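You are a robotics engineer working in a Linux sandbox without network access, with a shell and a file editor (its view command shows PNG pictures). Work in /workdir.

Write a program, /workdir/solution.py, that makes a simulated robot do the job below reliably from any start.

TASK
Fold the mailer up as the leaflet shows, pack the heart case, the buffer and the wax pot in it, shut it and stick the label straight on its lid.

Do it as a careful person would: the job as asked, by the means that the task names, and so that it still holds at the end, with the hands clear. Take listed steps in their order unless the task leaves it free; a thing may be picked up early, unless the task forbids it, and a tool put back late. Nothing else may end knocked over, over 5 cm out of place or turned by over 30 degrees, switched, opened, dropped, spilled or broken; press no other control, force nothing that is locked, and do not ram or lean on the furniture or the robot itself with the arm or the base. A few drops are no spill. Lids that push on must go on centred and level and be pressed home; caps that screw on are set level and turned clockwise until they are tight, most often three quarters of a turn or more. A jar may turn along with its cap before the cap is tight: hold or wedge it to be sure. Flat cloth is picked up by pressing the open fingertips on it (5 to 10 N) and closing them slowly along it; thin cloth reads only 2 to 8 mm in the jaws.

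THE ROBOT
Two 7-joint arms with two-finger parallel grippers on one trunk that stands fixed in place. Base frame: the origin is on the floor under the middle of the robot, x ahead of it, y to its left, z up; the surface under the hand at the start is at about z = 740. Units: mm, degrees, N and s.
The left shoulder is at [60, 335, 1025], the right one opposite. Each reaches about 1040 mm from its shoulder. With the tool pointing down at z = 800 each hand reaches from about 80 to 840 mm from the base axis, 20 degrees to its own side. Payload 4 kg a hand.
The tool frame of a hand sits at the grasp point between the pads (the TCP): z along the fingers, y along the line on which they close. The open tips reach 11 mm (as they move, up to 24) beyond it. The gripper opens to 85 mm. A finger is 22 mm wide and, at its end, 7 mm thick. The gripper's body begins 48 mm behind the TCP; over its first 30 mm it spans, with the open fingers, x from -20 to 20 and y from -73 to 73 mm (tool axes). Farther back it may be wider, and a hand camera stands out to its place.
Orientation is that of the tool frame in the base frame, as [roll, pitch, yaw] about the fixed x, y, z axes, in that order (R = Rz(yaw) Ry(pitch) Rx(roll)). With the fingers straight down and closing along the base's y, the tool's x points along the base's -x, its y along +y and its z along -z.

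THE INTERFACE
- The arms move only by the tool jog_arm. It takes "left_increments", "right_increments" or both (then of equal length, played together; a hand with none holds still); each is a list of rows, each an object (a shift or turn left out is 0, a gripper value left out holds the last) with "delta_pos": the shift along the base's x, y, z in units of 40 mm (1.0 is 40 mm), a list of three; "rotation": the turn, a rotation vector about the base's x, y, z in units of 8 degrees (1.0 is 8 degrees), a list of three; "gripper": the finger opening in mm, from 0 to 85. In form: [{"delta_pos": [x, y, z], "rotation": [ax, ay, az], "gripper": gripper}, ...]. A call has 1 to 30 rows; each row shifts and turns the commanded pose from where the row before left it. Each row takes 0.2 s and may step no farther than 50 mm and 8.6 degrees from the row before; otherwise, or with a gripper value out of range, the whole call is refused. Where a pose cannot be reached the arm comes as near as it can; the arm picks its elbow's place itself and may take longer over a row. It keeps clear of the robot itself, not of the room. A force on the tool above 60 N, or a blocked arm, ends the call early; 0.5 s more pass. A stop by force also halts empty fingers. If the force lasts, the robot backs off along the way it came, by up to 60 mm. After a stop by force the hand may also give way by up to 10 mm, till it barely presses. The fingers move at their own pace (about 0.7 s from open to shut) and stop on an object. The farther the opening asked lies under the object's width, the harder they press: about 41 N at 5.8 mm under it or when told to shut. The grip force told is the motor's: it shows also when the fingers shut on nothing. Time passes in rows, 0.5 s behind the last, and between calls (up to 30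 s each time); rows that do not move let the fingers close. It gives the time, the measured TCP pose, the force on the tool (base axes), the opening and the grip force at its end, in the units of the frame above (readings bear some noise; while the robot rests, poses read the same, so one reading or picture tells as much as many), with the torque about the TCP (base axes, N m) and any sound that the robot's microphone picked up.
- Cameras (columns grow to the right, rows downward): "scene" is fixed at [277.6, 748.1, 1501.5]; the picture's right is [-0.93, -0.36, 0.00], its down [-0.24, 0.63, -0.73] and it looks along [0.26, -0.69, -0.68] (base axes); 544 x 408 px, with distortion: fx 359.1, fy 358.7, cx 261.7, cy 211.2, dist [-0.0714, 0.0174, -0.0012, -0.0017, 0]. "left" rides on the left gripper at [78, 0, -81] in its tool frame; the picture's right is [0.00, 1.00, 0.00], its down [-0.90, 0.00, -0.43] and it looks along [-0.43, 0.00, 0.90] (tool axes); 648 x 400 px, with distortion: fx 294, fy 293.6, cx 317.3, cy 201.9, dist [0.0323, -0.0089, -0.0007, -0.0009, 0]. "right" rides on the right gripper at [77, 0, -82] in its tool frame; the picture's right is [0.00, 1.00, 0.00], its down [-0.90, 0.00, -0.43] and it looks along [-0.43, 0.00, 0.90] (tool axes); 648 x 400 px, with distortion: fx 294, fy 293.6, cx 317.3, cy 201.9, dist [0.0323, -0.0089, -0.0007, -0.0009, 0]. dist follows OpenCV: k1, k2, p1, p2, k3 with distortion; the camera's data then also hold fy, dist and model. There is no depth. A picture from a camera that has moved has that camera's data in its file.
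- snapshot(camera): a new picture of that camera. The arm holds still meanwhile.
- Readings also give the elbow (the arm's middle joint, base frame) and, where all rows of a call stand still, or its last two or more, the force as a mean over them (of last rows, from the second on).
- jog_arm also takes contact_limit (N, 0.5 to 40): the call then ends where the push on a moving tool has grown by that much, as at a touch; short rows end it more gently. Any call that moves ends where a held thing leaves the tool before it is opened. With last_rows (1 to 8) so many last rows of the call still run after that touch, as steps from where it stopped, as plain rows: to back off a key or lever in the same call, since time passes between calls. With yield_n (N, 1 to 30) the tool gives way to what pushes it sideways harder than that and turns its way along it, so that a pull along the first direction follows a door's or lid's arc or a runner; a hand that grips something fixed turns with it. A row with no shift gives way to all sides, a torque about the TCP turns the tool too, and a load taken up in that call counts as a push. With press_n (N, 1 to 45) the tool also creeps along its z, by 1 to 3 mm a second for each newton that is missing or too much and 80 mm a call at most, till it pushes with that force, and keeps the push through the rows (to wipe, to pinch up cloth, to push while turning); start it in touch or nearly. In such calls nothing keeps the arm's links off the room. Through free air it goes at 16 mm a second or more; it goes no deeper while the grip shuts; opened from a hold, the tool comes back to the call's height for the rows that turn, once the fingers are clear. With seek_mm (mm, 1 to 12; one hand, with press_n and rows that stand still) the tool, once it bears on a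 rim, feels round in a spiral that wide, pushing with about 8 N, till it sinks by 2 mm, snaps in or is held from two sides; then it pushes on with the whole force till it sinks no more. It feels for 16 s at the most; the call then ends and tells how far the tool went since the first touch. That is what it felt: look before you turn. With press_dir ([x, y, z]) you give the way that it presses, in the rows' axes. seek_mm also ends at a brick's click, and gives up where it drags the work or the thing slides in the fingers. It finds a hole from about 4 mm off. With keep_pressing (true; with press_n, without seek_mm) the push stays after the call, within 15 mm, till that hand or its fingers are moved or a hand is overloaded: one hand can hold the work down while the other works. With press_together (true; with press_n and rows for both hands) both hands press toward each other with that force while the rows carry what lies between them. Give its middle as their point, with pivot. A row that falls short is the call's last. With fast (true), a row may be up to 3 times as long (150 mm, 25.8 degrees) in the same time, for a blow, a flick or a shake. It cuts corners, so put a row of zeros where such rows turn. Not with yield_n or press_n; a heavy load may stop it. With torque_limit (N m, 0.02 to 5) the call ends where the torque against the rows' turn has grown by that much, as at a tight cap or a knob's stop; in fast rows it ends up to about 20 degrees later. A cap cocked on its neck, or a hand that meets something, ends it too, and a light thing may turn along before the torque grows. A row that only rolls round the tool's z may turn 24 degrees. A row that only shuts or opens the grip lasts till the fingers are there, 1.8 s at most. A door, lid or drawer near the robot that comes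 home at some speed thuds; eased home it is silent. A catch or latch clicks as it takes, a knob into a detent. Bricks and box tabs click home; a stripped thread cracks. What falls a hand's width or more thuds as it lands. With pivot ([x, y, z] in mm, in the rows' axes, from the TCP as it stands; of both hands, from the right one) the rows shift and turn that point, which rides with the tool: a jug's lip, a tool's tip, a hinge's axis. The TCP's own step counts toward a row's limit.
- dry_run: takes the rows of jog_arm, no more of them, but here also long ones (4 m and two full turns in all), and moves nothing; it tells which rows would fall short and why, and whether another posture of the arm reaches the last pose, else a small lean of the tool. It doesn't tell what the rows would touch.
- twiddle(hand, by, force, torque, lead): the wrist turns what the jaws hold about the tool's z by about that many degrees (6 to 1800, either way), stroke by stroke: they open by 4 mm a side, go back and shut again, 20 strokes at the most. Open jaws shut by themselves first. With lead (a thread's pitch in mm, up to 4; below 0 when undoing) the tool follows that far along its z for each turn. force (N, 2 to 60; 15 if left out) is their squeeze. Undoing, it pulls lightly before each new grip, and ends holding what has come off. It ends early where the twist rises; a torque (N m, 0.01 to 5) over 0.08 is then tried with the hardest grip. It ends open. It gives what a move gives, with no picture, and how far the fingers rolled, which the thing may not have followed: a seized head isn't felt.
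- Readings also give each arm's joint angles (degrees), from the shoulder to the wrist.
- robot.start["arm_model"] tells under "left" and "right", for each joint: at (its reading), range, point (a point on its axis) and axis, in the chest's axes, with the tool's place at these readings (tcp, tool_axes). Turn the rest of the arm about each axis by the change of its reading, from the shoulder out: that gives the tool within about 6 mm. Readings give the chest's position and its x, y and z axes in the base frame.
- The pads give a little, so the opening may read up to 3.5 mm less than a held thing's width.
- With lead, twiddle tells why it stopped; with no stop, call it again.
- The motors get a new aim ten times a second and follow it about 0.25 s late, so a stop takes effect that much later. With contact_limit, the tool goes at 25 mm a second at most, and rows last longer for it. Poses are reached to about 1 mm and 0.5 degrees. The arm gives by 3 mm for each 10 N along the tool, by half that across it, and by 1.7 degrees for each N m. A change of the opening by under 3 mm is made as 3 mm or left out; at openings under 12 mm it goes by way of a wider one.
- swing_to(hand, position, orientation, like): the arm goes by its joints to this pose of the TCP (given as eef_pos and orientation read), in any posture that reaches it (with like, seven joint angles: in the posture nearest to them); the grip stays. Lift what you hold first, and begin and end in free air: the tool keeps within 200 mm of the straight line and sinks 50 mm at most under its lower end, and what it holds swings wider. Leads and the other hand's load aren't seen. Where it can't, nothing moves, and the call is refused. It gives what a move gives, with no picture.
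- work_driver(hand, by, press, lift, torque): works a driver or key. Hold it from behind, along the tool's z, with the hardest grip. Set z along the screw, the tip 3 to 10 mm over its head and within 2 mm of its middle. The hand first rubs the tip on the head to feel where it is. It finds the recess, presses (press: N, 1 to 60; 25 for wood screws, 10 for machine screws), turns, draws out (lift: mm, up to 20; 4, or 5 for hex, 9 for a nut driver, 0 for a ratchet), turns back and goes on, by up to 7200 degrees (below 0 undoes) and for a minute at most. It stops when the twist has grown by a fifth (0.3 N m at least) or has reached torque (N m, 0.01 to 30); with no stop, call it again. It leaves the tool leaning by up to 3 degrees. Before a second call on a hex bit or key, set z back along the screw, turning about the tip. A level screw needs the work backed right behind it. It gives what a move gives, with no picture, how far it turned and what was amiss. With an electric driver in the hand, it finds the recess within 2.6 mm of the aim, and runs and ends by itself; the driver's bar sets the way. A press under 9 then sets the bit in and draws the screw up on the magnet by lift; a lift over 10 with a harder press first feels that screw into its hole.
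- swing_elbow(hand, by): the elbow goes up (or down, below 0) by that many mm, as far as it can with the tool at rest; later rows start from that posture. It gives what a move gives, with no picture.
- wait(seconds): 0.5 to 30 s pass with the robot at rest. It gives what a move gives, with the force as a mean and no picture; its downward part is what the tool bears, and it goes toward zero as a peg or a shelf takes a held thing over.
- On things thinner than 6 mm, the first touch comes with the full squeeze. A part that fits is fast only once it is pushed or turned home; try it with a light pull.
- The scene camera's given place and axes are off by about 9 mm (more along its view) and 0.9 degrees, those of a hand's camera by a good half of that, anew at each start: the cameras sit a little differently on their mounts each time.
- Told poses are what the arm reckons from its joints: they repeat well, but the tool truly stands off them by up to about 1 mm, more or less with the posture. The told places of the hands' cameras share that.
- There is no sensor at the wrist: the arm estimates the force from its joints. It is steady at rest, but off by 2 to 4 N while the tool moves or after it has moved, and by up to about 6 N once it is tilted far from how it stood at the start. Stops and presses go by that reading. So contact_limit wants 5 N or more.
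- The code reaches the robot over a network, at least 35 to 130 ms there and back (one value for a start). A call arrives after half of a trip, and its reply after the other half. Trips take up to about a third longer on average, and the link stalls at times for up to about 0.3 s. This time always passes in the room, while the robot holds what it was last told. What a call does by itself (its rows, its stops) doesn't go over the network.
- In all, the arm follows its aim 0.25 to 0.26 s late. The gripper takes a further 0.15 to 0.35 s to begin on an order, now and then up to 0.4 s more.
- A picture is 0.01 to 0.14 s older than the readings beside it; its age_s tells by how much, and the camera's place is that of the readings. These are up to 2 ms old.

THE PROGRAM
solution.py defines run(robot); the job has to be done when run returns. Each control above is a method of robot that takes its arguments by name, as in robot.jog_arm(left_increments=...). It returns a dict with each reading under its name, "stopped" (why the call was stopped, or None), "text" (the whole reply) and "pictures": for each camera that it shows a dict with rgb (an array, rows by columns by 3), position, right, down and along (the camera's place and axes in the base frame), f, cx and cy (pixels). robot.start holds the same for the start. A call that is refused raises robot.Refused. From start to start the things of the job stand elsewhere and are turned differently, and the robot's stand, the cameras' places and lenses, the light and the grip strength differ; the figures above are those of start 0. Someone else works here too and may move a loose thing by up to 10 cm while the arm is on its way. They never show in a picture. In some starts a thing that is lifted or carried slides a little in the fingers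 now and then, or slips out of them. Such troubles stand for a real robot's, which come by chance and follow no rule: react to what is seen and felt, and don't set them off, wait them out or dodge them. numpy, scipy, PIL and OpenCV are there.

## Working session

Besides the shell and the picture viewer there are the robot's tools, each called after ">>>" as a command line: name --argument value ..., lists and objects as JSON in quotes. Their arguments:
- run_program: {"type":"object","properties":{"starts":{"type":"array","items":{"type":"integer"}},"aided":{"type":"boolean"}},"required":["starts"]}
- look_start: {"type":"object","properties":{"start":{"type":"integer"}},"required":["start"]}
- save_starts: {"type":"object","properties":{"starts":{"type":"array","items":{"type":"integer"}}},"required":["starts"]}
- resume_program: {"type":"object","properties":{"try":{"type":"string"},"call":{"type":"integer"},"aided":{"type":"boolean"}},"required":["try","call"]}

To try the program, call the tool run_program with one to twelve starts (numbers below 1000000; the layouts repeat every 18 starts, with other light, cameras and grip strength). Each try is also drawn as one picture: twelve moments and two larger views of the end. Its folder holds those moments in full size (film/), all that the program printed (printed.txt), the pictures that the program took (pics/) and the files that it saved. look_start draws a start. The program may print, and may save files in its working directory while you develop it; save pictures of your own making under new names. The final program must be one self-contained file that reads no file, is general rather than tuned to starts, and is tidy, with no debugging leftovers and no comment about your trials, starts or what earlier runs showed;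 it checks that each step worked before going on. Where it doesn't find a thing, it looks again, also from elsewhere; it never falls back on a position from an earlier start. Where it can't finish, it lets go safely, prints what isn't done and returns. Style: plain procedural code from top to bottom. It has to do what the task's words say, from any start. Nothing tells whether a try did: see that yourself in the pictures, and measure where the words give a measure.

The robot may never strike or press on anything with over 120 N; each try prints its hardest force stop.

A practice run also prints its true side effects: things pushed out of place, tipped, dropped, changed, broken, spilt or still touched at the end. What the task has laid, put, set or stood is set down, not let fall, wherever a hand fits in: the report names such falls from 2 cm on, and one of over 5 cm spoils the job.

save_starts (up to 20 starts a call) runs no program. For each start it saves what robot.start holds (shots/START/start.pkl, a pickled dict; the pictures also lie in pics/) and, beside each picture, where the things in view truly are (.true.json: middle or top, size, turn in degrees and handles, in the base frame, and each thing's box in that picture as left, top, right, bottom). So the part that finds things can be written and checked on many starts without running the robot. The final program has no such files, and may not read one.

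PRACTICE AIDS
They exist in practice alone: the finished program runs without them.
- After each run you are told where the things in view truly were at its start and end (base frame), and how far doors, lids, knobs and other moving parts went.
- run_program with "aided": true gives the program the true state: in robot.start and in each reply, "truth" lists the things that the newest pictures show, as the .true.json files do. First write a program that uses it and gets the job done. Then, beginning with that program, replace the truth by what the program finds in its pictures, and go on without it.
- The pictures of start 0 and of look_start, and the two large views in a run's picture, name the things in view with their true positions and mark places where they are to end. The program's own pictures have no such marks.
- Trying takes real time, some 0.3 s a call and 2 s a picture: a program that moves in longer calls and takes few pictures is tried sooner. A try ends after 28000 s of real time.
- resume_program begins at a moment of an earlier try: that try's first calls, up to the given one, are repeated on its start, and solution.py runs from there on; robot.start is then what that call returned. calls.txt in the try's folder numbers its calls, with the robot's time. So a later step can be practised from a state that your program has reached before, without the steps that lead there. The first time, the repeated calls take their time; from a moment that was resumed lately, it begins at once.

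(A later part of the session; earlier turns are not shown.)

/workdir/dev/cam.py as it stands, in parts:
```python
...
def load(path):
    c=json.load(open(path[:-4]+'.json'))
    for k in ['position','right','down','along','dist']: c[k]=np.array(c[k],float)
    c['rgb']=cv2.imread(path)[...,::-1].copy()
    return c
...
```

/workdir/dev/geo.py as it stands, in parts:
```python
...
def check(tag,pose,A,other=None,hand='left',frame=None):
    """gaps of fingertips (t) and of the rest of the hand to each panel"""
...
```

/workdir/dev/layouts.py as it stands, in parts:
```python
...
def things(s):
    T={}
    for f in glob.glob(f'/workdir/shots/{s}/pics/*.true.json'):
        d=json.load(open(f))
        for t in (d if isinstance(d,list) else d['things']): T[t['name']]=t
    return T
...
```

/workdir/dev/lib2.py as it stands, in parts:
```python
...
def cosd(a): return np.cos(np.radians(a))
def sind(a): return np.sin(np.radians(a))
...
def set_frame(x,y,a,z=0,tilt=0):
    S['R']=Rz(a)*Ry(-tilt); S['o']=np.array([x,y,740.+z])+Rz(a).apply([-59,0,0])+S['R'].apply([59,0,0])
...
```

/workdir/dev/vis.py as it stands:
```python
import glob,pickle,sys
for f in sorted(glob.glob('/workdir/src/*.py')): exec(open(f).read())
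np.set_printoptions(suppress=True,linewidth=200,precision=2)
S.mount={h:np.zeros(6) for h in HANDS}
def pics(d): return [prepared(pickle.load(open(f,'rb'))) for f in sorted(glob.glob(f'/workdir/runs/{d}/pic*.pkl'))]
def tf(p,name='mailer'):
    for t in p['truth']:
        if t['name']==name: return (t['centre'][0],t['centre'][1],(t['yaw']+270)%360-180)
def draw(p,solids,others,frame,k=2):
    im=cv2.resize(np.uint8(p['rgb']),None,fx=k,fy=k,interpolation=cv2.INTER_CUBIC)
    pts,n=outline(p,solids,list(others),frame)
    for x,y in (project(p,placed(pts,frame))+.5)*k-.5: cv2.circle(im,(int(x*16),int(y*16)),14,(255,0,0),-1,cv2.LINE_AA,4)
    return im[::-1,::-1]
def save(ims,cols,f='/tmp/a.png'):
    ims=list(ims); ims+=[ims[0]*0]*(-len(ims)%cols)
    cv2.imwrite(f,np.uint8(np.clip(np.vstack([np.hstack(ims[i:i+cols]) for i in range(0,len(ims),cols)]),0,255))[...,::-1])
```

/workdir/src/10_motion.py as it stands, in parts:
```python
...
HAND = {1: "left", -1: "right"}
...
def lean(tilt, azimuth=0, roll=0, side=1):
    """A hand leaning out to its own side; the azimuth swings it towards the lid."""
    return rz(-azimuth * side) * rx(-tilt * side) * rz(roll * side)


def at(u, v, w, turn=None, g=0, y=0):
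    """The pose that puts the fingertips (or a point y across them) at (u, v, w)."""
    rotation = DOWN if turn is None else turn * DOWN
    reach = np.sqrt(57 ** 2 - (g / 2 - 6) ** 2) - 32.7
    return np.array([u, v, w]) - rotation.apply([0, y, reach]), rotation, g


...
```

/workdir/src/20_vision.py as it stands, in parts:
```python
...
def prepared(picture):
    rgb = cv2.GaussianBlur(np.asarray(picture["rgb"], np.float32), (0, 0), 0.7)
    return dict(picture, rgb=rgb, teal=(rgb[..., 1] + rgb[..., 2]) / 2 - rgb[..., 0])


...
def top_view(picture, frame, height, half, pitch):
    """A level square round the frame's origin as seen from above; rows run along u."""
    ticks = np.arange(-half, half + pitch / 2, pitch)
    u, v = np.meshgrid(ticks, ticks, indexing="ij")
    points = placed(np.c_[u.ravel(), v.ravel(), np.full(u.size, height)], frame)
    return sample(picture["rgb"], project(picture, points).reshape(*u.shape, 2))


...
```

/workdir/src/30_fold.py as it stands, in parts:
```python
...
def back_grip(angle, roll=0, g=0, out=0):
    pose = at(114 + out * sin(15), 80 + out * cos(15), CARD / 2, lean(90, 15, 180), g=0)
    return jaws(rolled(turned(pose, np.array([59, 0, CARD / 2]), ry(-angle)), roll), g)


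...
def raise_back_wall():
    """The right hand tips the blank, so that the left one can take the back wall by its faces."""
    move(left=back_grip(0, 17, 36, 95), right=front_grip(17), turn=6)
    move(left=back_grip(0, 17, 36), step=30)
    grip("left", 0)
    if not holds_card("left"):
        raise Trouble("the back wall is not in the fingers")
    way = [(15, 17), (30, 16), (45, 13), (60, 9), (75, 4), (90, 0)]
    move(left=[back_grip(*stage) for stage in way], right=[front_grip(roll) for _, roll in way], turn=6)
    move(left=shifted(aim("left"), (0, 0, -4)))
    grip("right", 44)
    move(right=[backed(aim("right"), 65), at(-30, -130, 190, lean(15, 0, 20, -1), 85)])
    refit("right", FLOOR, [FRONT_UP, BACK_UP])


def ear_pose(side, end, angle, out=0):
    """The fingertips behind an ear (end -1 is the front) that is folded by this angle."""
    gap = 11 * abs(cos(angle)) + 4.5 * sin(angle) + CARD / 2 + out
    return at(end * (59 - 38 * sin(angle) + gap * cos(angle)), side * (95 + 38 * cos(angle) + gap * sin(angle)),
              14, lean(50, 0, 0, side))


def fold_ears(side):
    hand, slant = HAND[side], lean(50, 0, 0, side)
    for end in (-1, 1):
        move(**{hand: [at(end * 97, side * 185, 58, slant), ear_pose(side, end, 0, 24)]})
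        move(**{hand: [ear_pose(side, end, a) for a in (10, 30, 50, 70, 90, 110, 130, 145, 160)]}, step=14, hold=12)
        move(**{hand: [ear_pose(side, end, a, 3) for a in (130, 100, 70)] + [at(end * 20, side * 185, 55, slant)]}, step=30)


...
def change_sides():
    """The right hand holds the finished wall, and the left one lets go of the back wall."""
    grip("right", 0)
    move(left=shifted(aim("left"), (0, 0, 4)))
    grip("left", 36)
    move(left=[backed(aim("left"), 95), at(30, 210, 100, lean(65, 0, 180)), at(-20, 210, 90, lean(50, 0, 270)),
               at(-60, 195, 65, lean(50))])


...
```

View /tmp/a.png

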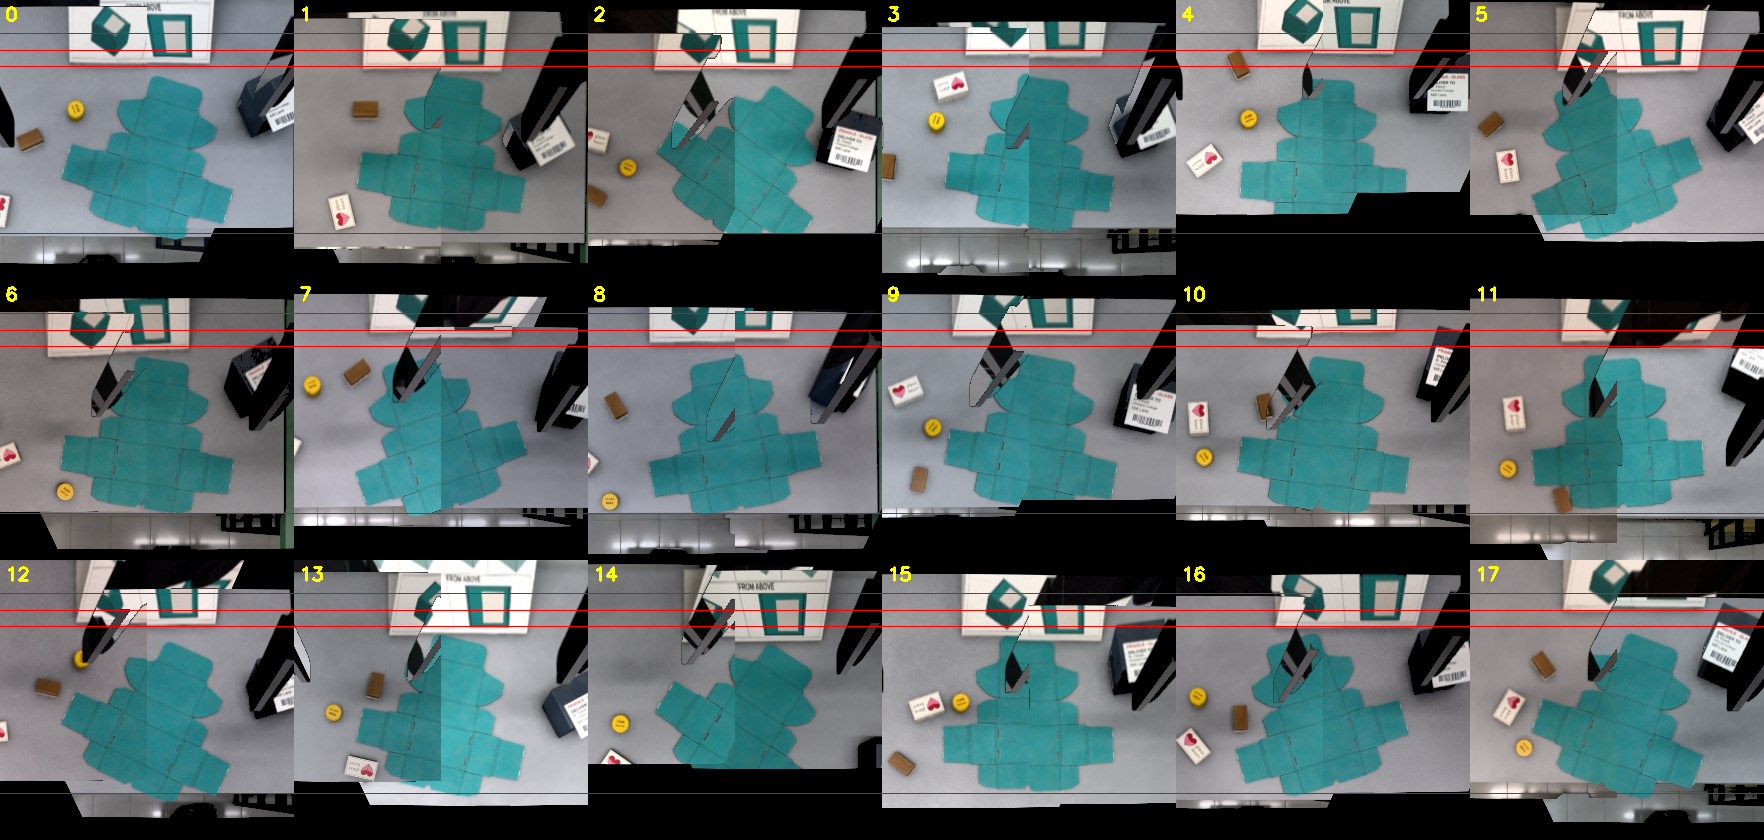

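```bash
cd /workdir; python - <<'E'
s=open('src/30_fold.py').read()
s=s.replace("14, lean(50, 0, 0, side))","14, lean(38 + angle * 0.075, 0, 0, side))")
s=s.replace("hand, slant = HAND[side], lean(50, 0, 0, side)","hand, slant = HAND[side], lean(42, 0, 0, side)")
s=s.replace("at(end * 97, side * 185, 58, slant), ear_pose(side, end, 0, 24)","at(end * 95, side * 180, 50, slant), ear_pose(side, end, 0, 22)")
s=s.replace("at(end * 20, side * 185, 55, slant)","at(end * 20, side * 182, 50, slant)").replace("at(-60, 195, 65, lean(50))","at(-60, 195, 65, lean(42))")
s=s.replace("back_grip(0, 17, 36, 95)","back_grip(0, 17, 36, 86)")
open('src/30_fold.py','w').write(s)
E
cat > /tmp/g.py <<'E'
exec(open('/workdir/dev/geo.py').read())
set_frame(490,-20,0)
A=dict(front=90,back=90)
def ear(s,e,th,out=0,D=38):
    off=11*abs(cosd(th))+4.5*sind(th)+1.35+out
    return at(e*(59-D*sind(th)+off*cosd(th)),s*(95+D*cosd(th)+off*sind(th)),14,lean(38+th*0.075,0,0,s))
for th in(0,10,20,30,50,70,90,110,130,160): check(th,ear(1,1,th),dict(A,beL=th,feL=88))
for a in np.linspace(0,1,4): check('in',at(20+75*a,182,50,lean(42,0,0)),dict(A,feL=88))
E
python /tmp/g.py; export OMP_NUM_THREADS=1; python dev/w2.py shut "list(itertools.product((440,500,560),(-90,20,130),(-10,0,10)))" | awk '{printf "%s | ",$0} NR%3==0{print ""}' | cut -c1-330
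```

```text
0: beL t0/-6@[9,-25,52] wingL t60/-7@[9,-55,89] | low 20 wrist 502
10: beL t1/-3@[9,-25,52] wingL t60/-6@[9,-55,89] | low 20 wrist 495
20: beL t1/1@[9,-25,52] wingL t61/-0@[-9,-55,89] | low 19 wrist 489
30: beL t2/4@[9,-25,52] wingL t60/-4@[-9,-55,89] | low 19 wrist 482
50: beL t2/8 wingL t60/3@[-9,-55,89] | low 19 wrist 468
70: beL t2/9 | low 18 wrist 457
90: beL t1/8 | low 18 wrist 453
110: beL t2/10 | low 17 wrist 452
130: beL t2/10 | low 17 wrist 456
160: back t13/6 lid t46/6 beL t2/3@[-9,-25,52] wingL t55/0@[-20,-20,136] | low 16 wrist 468
in: | low 55 wrist 453
in: | low 55 wrist 478
in: | low 55 wrist 503
in: | low 55 wrist 528
(440, -90, -10) ok | (440, -90, 0) ok | (440, -90, 10) 2: crease_tuck_flap:80 ERR18 g125/158L; tuck_in:86 ERR14 g53/143L | 
(440, 20, -10) ok | (440, 20, 0) ok | (440, 20, 10) 3: crease_tuck_flap:77 ERR1 g157/311L; crease_tuck_flap:80 ERR11 g125/158L; tuck_in:86 ERR7 g53/143L | 
(440, 130, -10) ok | (440, 130, 0) ok | (440, 130, 10) ok | 
(500, -90, -10) ok | (500, -90, 0) ok | (500, -90, 10) ok | 
(500, 20, -10) ok | (500, 20, 0) ok | (500, 20, 10) ok | 
(500, 130, -10) ok | (500, 130, 0) ok | (500, 130, 10) ok | 
(560, -90, -10) 2: crease_tuck_flap:80 ERR21 g125/158L; tuck_in:86 ERR16 g53/143L | (560, -90, 0) 2: crease_tuck_flap:80 ERR18 g125/158L; tuck_in:86 ERR13 g53/143L | (560, -90, 10) 2: crease_tuck_flap:80 ERR13 g125/158L; tuck_in:86 ERR9 g53/143L | 
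(560, 20, -10) ok | (560, 20, 0) ok | (560, 20, 10) ok | 
(560, 130, -10) ok | (560, 130, 0) ok | (560, 130, 10) ok | 
```

```bash
cd /workdir; sed -i 's/14, lean(38 + angle \* 0.075, 0, 0, side))/16, lean(50, 0, 0, side))/; s/hand, slant = HAND\[side\], lean(42, 0, 0, side)/hand, slant = HAND[side], lean(50, 0, 0, side)/; s/at(-60, 195, 65, lean(42))/at(-60, 195, 65, lean(50))/' src/30_fold.py
cat > /tmp/v3.py <<'E'
exec(open('/workdir/dev/vis.py').read())
sys.path.insert(0,'/workdir/dev'); from layouts import things
ims=[]
for s in range(18):
    st=pickle.load(open(f'/workdir/shots/{s}/start.pkl','rb')); T=things(s); out=f'{s:2d}'
    for n,h,w,pts in(('heart case','left',16,[(0,22),(0,-22)]),('buffer','left',16,[(0,0)]),('wax pot','left',17,[(17,0),(0,17),(-17,0)]),('label','right',75,[(40,20),(-40,20)])):
        t=T[n]; p=prepared(dict(st['pictures'][h],hand=h)); im=top_view(p,(*t['centre'][:2],t['yaw']),w,75,1.5); ims.append(im)
        big=p['rgb'].reshape(-1,3); grey=big[(np.ptp(big,axis=1)<0.2*big.max(1))&(big.min(1)>60)]; ref=np.median(grey,0)
        c=np.median([im[int(50+u/1.5),int(50+v/1.5)] for u,v in pts],0)
        if n in('heart case','label'): out+=f' T{ref.astype(int)}'
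        out+=f' {n[0]}{np.round(c/ref,2)}'
    print(out)
save(ims,16)
E
python /tmp/v3.py
```

```text
 0 T[150 153 161] h[1.45 1.25 1.18] b[0.74 0.51 0.27] w[1.56 1.24 0.27] T[152 159 171] l[0.91 0.9  0.87]
 1 T[154 147 145] h[1.59 1.55 1.43] b[0.69 0.46 0.18] w[1.61 1.3  0.37] T[131 129 128] l[1.27 1.25 1.2 ]
 2 T[132 126 125] h[1.26 1.23 1.15] b[0.74 0.49 0.23] w[0.93 0.79 0.34] T[158 157 158] l[1.36 1.34 1.29]
 3 T[154 159 165] h[1.6  1.55 1.48] b[0.8  0.54 0.25] w[1.15 0.95 0.13] T[119 123 125] l[1.11 1.09 1.06]
 4 T[176 172 174] h[1.21 1.22 1.17] b[0.71 0.48 0.23] w[0.94 0.71 0.14] T[142 146 149] l[0.72 0.71 0.7 ]
 5 T[149 141 140] h[1.6  1.53 1.41] b[0.66 0.44 0.19] w[0. 0. 0.] T[173 168 171] l[0.8  0.78 0.75]
 6 T[140 131 131] h[1.43 1.4  1.31] b[0.62 0.6  0.58] w[1.66 1.33 0.47] T[116 113 113] l[0.65 0.65 0.63]
 7 T[159 156 163] h[1.53 1.48 1.38] b[0.66 0.43 0.21] w[1.46 1.18 0.25] T[124 126 134] l[0.8  0.8  0.78]
 8 T[135 137 145] h[1.58 1.53 1.4 ] b[0.76 0.51 0.25] w[1.34 1.08 0.44] T[137 136 142] l[0.05 0.06 0.08]
 9 T[155 159 166] h[1.45 1.39 1.29] b[0.86 0.64 0.46] w[1.29 1.03 0.12] T[142 142 146] l[1.51 1.49 1.44]
10 T[145 144 147] h[1.11 0.81 0.78] b[0.71 0.47 0.2 ] w[1.61 1.27 0.21] T[140 136 137] l[0.82 0.8  0.78]
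11 T[140 130 128] h[1.56 1.52 1.41] b[0.82 0.58 0.35] w[1.65 1.32 0.3 ] T[146 147 149] l[0.05 0.03 0.01]
12 T[145 138 141] h[1.71 1.65 1.52] b[0.62 0.41 0.17] w[0.92 0.72 0.1 ] T[141 139 146] l[1.13 1.12 1.09]
13 T[145 146 151] h[1.47 1.43 1.33] b[0.6  0.41 0.2 ] w[1.48 1.19 0.41] T[193 195 200] l[1.2  1.19 1.16]
14 T[140 141 144] h[0.6  0.58 0.53] b[0. 0. 0.] w[1.8  1.43 0.21] T[122 124 126] l[0. 0. 0.]
15 T[176 174 177] h[1.41 1.36 1.25] b[0.79 0.58 0.38] w[1.34 1.06 0.11] T[162 165 166] l[0.79 0.78 0.75]
16 T[141 139 141] h[1.67 1.61 1.49] b[0.64 0.42 0.18] w[1.5  1.18 0.1 ] T[134 132 137] l[0.75 0.74 0.71]
17 T[153 146 145] h[1.44 1.39 1.3 ] b[0.74 0.51 0.24] w[1.59 1.28 0.54] T[123 128 132] l[1.05 1.05 1.  ]
```

View /tmp/a.png

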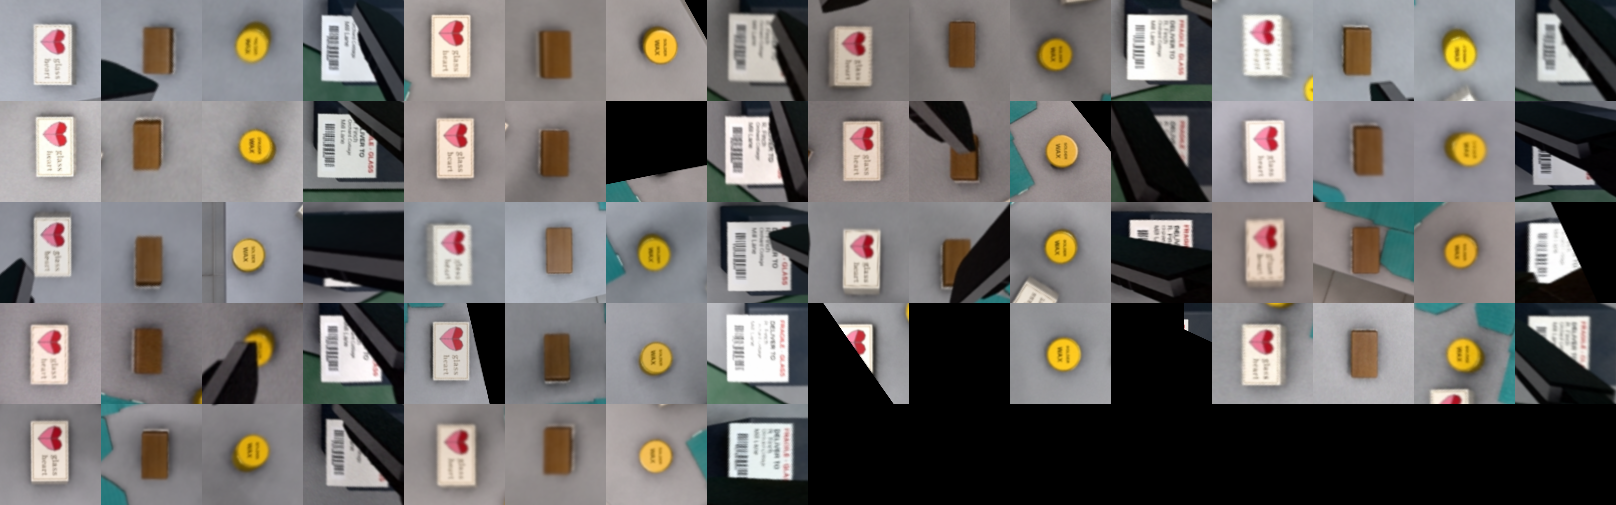

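```bash
cd /workdir; ls; ls src dev; wc -l src/*.py dev/*.py; cat src/10_motion.py src/15_shapes.py
```

```text
dev
pics
runs
shots
solution.py
src
start0
dev:
b.sh
base.py
build.py
cam.py
e1.py
e2.py
e3.py
g1.py
g2.py
g3.py
g4.py
g5.py
g6.py
g7.py
g8.py
g9.py
geo.py
kin.py
last.sh
layouts.py
leaf.py
lib0.py
lib1.py
lib2.py
lz.py
mk.py
mock.py
mont.py
p1.py
p2.py
pr.sh
s1.py
s10.py
s11.py
s12.py
s2.py
s3.py
s4.py
s5.py
s6.py
s7.py
s8.py
s9.py
t1.py
tail.py
vis.py
w1.py
w2.py
w3.py

src:
10_motion.py
15_shapes.py
20_vision.py
30_fold.py
50_shut.py
   193 src/10_motion.py
    36 src/15_shapes.py
   119 src/20_vision.py
   153 src/30_fold.py
   100 src/50_shut.py
   353 dev/base.py
     9 dev/build.py
    26 dev/cam.py
    41 dev/e1.py
    23 dev/e2.py
    65 dev/e3.py
    12 dev/g1.py
    12 dev/g2.py
    16 dev/g3.py
    23 dev/g4.py
    20 dev/g5.py
     8 dev/g6.py
    22 dev/g7.py
     8 dev/g8.py
    16 dev/g9.py
    72 dev/geo.py
    47 dev/kin.py
    29 dev/layouts.py
    16 dev/leaf.py
    22 dev/lib0.py
    66 dev/lib1.py
   100 dev/lib2.py
    10 dev/lz.py
     5 dev/mk.py
    59 dev/mock.py
    16 dev/mont.py
    76 dev/p1.py
    74 dev/p2.py
    19 dev/s1.py
    85 dev/s10.py
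    55 dev/s11.py
    50 dev/s12.py
    46 dev/s2.py
    39 dev/s3.py
    27 dev/s4.py
    50 dev/s5.py
    45 dev/s6.py
    63 dev/s7.py
    81 dev/s8.py
    76 dev/s9.py
    17 dev/t1.py
    47 dev/tail.py
    16 dev/vis.py
    37 dev/w1.py
    20 dev/w2.py
    29 dev/w3.py
  2649 total
"""Fold the mailer as its leaflet shows, pack three things in it, shut it and label it.

A frame is (x, y, angle) on the table.  In the mailer's frame the origin lies under the middle
of its floor, u points to the lid, v to the left and w up.  A pose is (TCP, rotation, opening),
given in the current frame.  Units are mm and degrees.
"""
import re
from types import SimpleNamespace

import cv2
import numpy as np
from scipy.optimize import least_squares
from scipy.spatial.transform import Rotation

TABLE = 740.0
BASE = (0.0, 0.0, 0.0)
HANDS = ("left", "right")
HAND = {1: "left", -1: "right"}
SHOULDER = {"left": (60, 335, 1025), "right": (60, -335, 1025)}
DOWN = Rotation.from_matrix(np.diag([-1.0, 1.0, -1.0]))

S = SimpleNamespace()  # robot, reading, aim of each hand, frame, camera mounts


class Trouble(Exception):
    """A step has not worked."""


# ---------------------------------------------------------------- poses

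def cos(angle):
    return np.cos(np.radians(angle))


def sin(angle):
    return np.sin(np.radians(angle))


def rx(angle):
    return Rotation.from_euler("x", angle, degrees=True)


def ry(angle):
    return Rotation.from_euler("y", angle, degrees=True)


def rz(angle):
    return Rotation.from_euler("z", angle, degrees=True)


def lean(tilt, azimuth=0, roll=0, side=1):
    """A hand leaning out to its own side; the azimuth swings it towards the lid."""
    return rz(-azimuth * side) * rx(-tilt * side) * rz(roll * side)


def at(u, v, w, turn=None, g=0, y=0):
    """The pose that puts the fingertips (or a point y across them) at (u, v, w)."""
    rotation = DOWN if turn is None else turn * DOWN
    reach = np.sqrt(57 ** 2 - (g / 2 - 6) ** 2) - 32.7
    return np.array([u, v, w]) - rotation.apply([0, y, reach]), rotation, g


def jaws(pose, g):
    return pose[0], pose[1], g


def shifted(pose, shift):
    return pose[0] + shift, pose[1], pose[2]


def backed(pose, distance):
    return shifted(pose, pose[1].apply([0, 0, -distance]))


def turned(pose, pivot, turn):
    return pivot + turn.apply(pose[0] - pivot), turn * pose[1], pose[2]


def to_base(pose, frame):
    return shifted(turned(pose, np.zeros(3), rz(frame[2])), (frame[0], frame[1], TABLE))


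def to_frame(pose, frame):
    return turned(shifted(pose, (-frame[0], -frame[1], -TABLE)), np.zeros(3), rz(-frame[2]))


def placed(points, frame):
    """Points of a frame in base coordinates."""
    return rz(frame[2]).apply(points) + (frame[0], frame[1], TABLE)


def local(points, frame):
    """Base points in the coordinates of a frame."""
    return rz(-frame[2]).apply(np.subtract(points, (frame[0], frame[1], TABLE)))


# ---------------------------------------------------------------- motion

def aim(hand):
    """The commanded pose of a hand in the current frame."""
    return to_frame(S.aim[hand], S.frame)


def opening(hand):
    return S.reading[hand + "_opening"]


def measured(hand, g):
    rotation = Rotation.from_euler("xyz", S.reading[hand + "_orientation"], degrees=True)
    return np.array(S.reading[hand + "_eef_pos"], float), rotation, g


def difference(start, end):
    return end[0] - start[0], (end[1] * start[1].inv()).as_rotvec(degrees=True)


def subdivide(goals, step, turn):
    """Cut the way from the present aim through the goals into rows for both hands."""
    rows = [S.aim]
    for goal in goals:
        start = rows[-1]
        legs = {hand: difference(start[hand], goal[hand]) for hand in HANDS}
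        longest = max(max(np.linalg.norm(d) / step, np.linalg.norm(a) / turn) for d, a in legs.values())
        count = max(1, int(np.ceil(longest - 1e-6)))
        for part in np.arange(1, count + 1) / count:
            rows.append({hand: (start[hand][0] + part * d,
                                Rotation.from_rotvec(part * a, degrees=True) * start[hand][1],
                                goal[hand][2]) for hand, (d, a) in legs.items()})
    return rows[1:]


def increments(hand, rows):
    poses = [S.aim[hand]] + [row[hand] for row in rows]
    steps = [(*difference(a, b), b[2]) for a, b in zip(poses, poses[1:])]
    return [{"delta_pos": (d / 40).tolist(), "rotation": (a / 8).tolist(), "gripper": float(g)}
            for d, a, g in steps]


def move(left=None, right=None, step=45, turn=8.4, hold=0, loaded=False):
    """Lead one or both hands through poses, then stand still for some rows.

    The robot stops when card slides out of the fingers.  Folding does that on purpose, so the
    way is taken up again, unless the hand is loaded with something that it has to keep.
    """
    paths = {hand: path if isinstance(path, list) else [path]
             for hand, path in zip(HANDS, (left, right)) if path is not None}
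    goals = [{**S.aim, **{hand: to_base(path[min(k, len(path) - 1)], S.frame) for hand, path in paths.items()}}
             for k in range(max(map(len, paths.values())))]
    goals += goals[-1:] * hold
    hands, stops = list(paths), 0
    while goals:
        rows = subdivide(goals, step, turn)
        batch, goals = rows[:30], rows[30:]
        S.reading = S.robot.jog_arm(**{hand + "_increments": increments(hand, batch) for hand in hands})
        S.aim = batch[-1]
        stopped = S.reading["stopped"]
        if stopped:
            row = min(int(re.search(r"row (\d+)|$", stopped)[1] or 1), len(batch))
            S.aim = {hand: measured(hand, batch[row - 1][hand][2]) for hand in HANDS}
            hands, stops, goals = HANDS, stops + 1, rows[row - 1:]
            if loaded or stops > 3 or "left the tool" not in stopped:
                raise Trouble(stopped)
    for hand in paths:
        d, a = difference(measured(hand, 0), S.aim[hand])
        if np.linalg.norm(d) > 28 or np.linalg.norm(a) > 7:
            raise Trouble(f"the {hand} hand did not get to its place")


def grip(hand, g):
    move(**{hand: jaws(aim(hand), g)})


def pause(seconds):
    S.reading = S.robot.wait(seconds=seconds)


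def swing(hand, pose, like):
    """Go to a pose by the joints, in the posture nearest to the given one."""
    position, rotation, _ = to_base(pose, S.frame)
    S.reading = S.robot.swing_to(hand=hand, position=position.tolist(), like=like,
                                 orientation=rotation.as_euler("xyz", degrees=True).tolist())
    S.aim = {**S.aim, hand: (position, rotation, S.aim[hand][2])}
    if S.reading["stopped"]:
        S.aim = {name: measured(name, S.aim[name][2]) for name in HANDS}
        raise Trouble(S.reading["stopped"])


def begin(robot):
    S.robot, S.reading, S.frame = robot, robot.start, BASE
    S.aim = {hand: measured(hand, min(85, round(opening(hand)))) for hand in HANDS}
    S.mount = {hand: np.zeros(6) for hand in HANDS}


# ---------------------------------------------------------------- the mailer's shape

CARD = 2.7


def slab(corners, low=0.0, high=CARD):
    return np.array([(u, v, w) for u, v in corners for w in (low, high)], float)


def block(u0, u1, half_width, low=0.0, high=CARD):
    return slab([(u, v) for u in (u0, u1) for v in (-half_width, half_width)], low, high)


def both(solid):
    return [solid, solid * (1, -1, 1)]


def bent(solid, u, w, angle):
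    """A solid folded forwards about the crease that runs across the mailer at (u, w)."""
    return (u, 0, w) + ry(-angle).apply(solid - (u, 0, w))


EAR = slab([(61, 95), (61, 149.1), (115.8, 149.1), (129.5, 124.5), (131.5, 95)])
WING = slab([(136, 87), (142, 108), (157.2, 129.5), (184.7, 152.3), (218.3, 152.3), (241.6, 87)])
TUCK = np.vstack(both(slab([(248, 81.6), (300, 81.6), (310.4, 76.1), (316.7, 64.7)])))
OUTER = slab([(-59.9, 94), (59.9, 94), (59.9, 174), (-59.9, 174)])
INNER = slab([(-55.9, 174), (55.9, 174), (52.8, 252.7), (-52.8, 252.7)])
FLOOR = [block(-60, 60, 98), *both(OUTER), *both(INNER)]
FRONT = [block(-133.3, -59, 95), *both(EAR * (-1, 1, 1))]
BACK = [block(59, 133.3, 95), *both(EAR), block(133, 249, 87.2), *both(WING), TUCK]
BLANK = FLOOR + FRONT + BACK
FRONT_UP = block(-75, -45, 152, 12, 80)
BACK_UP = block(45, 75, 155, 12, 262)
BOX = block(-60.3, 60.3, 99.3, 0, 77.7)
```

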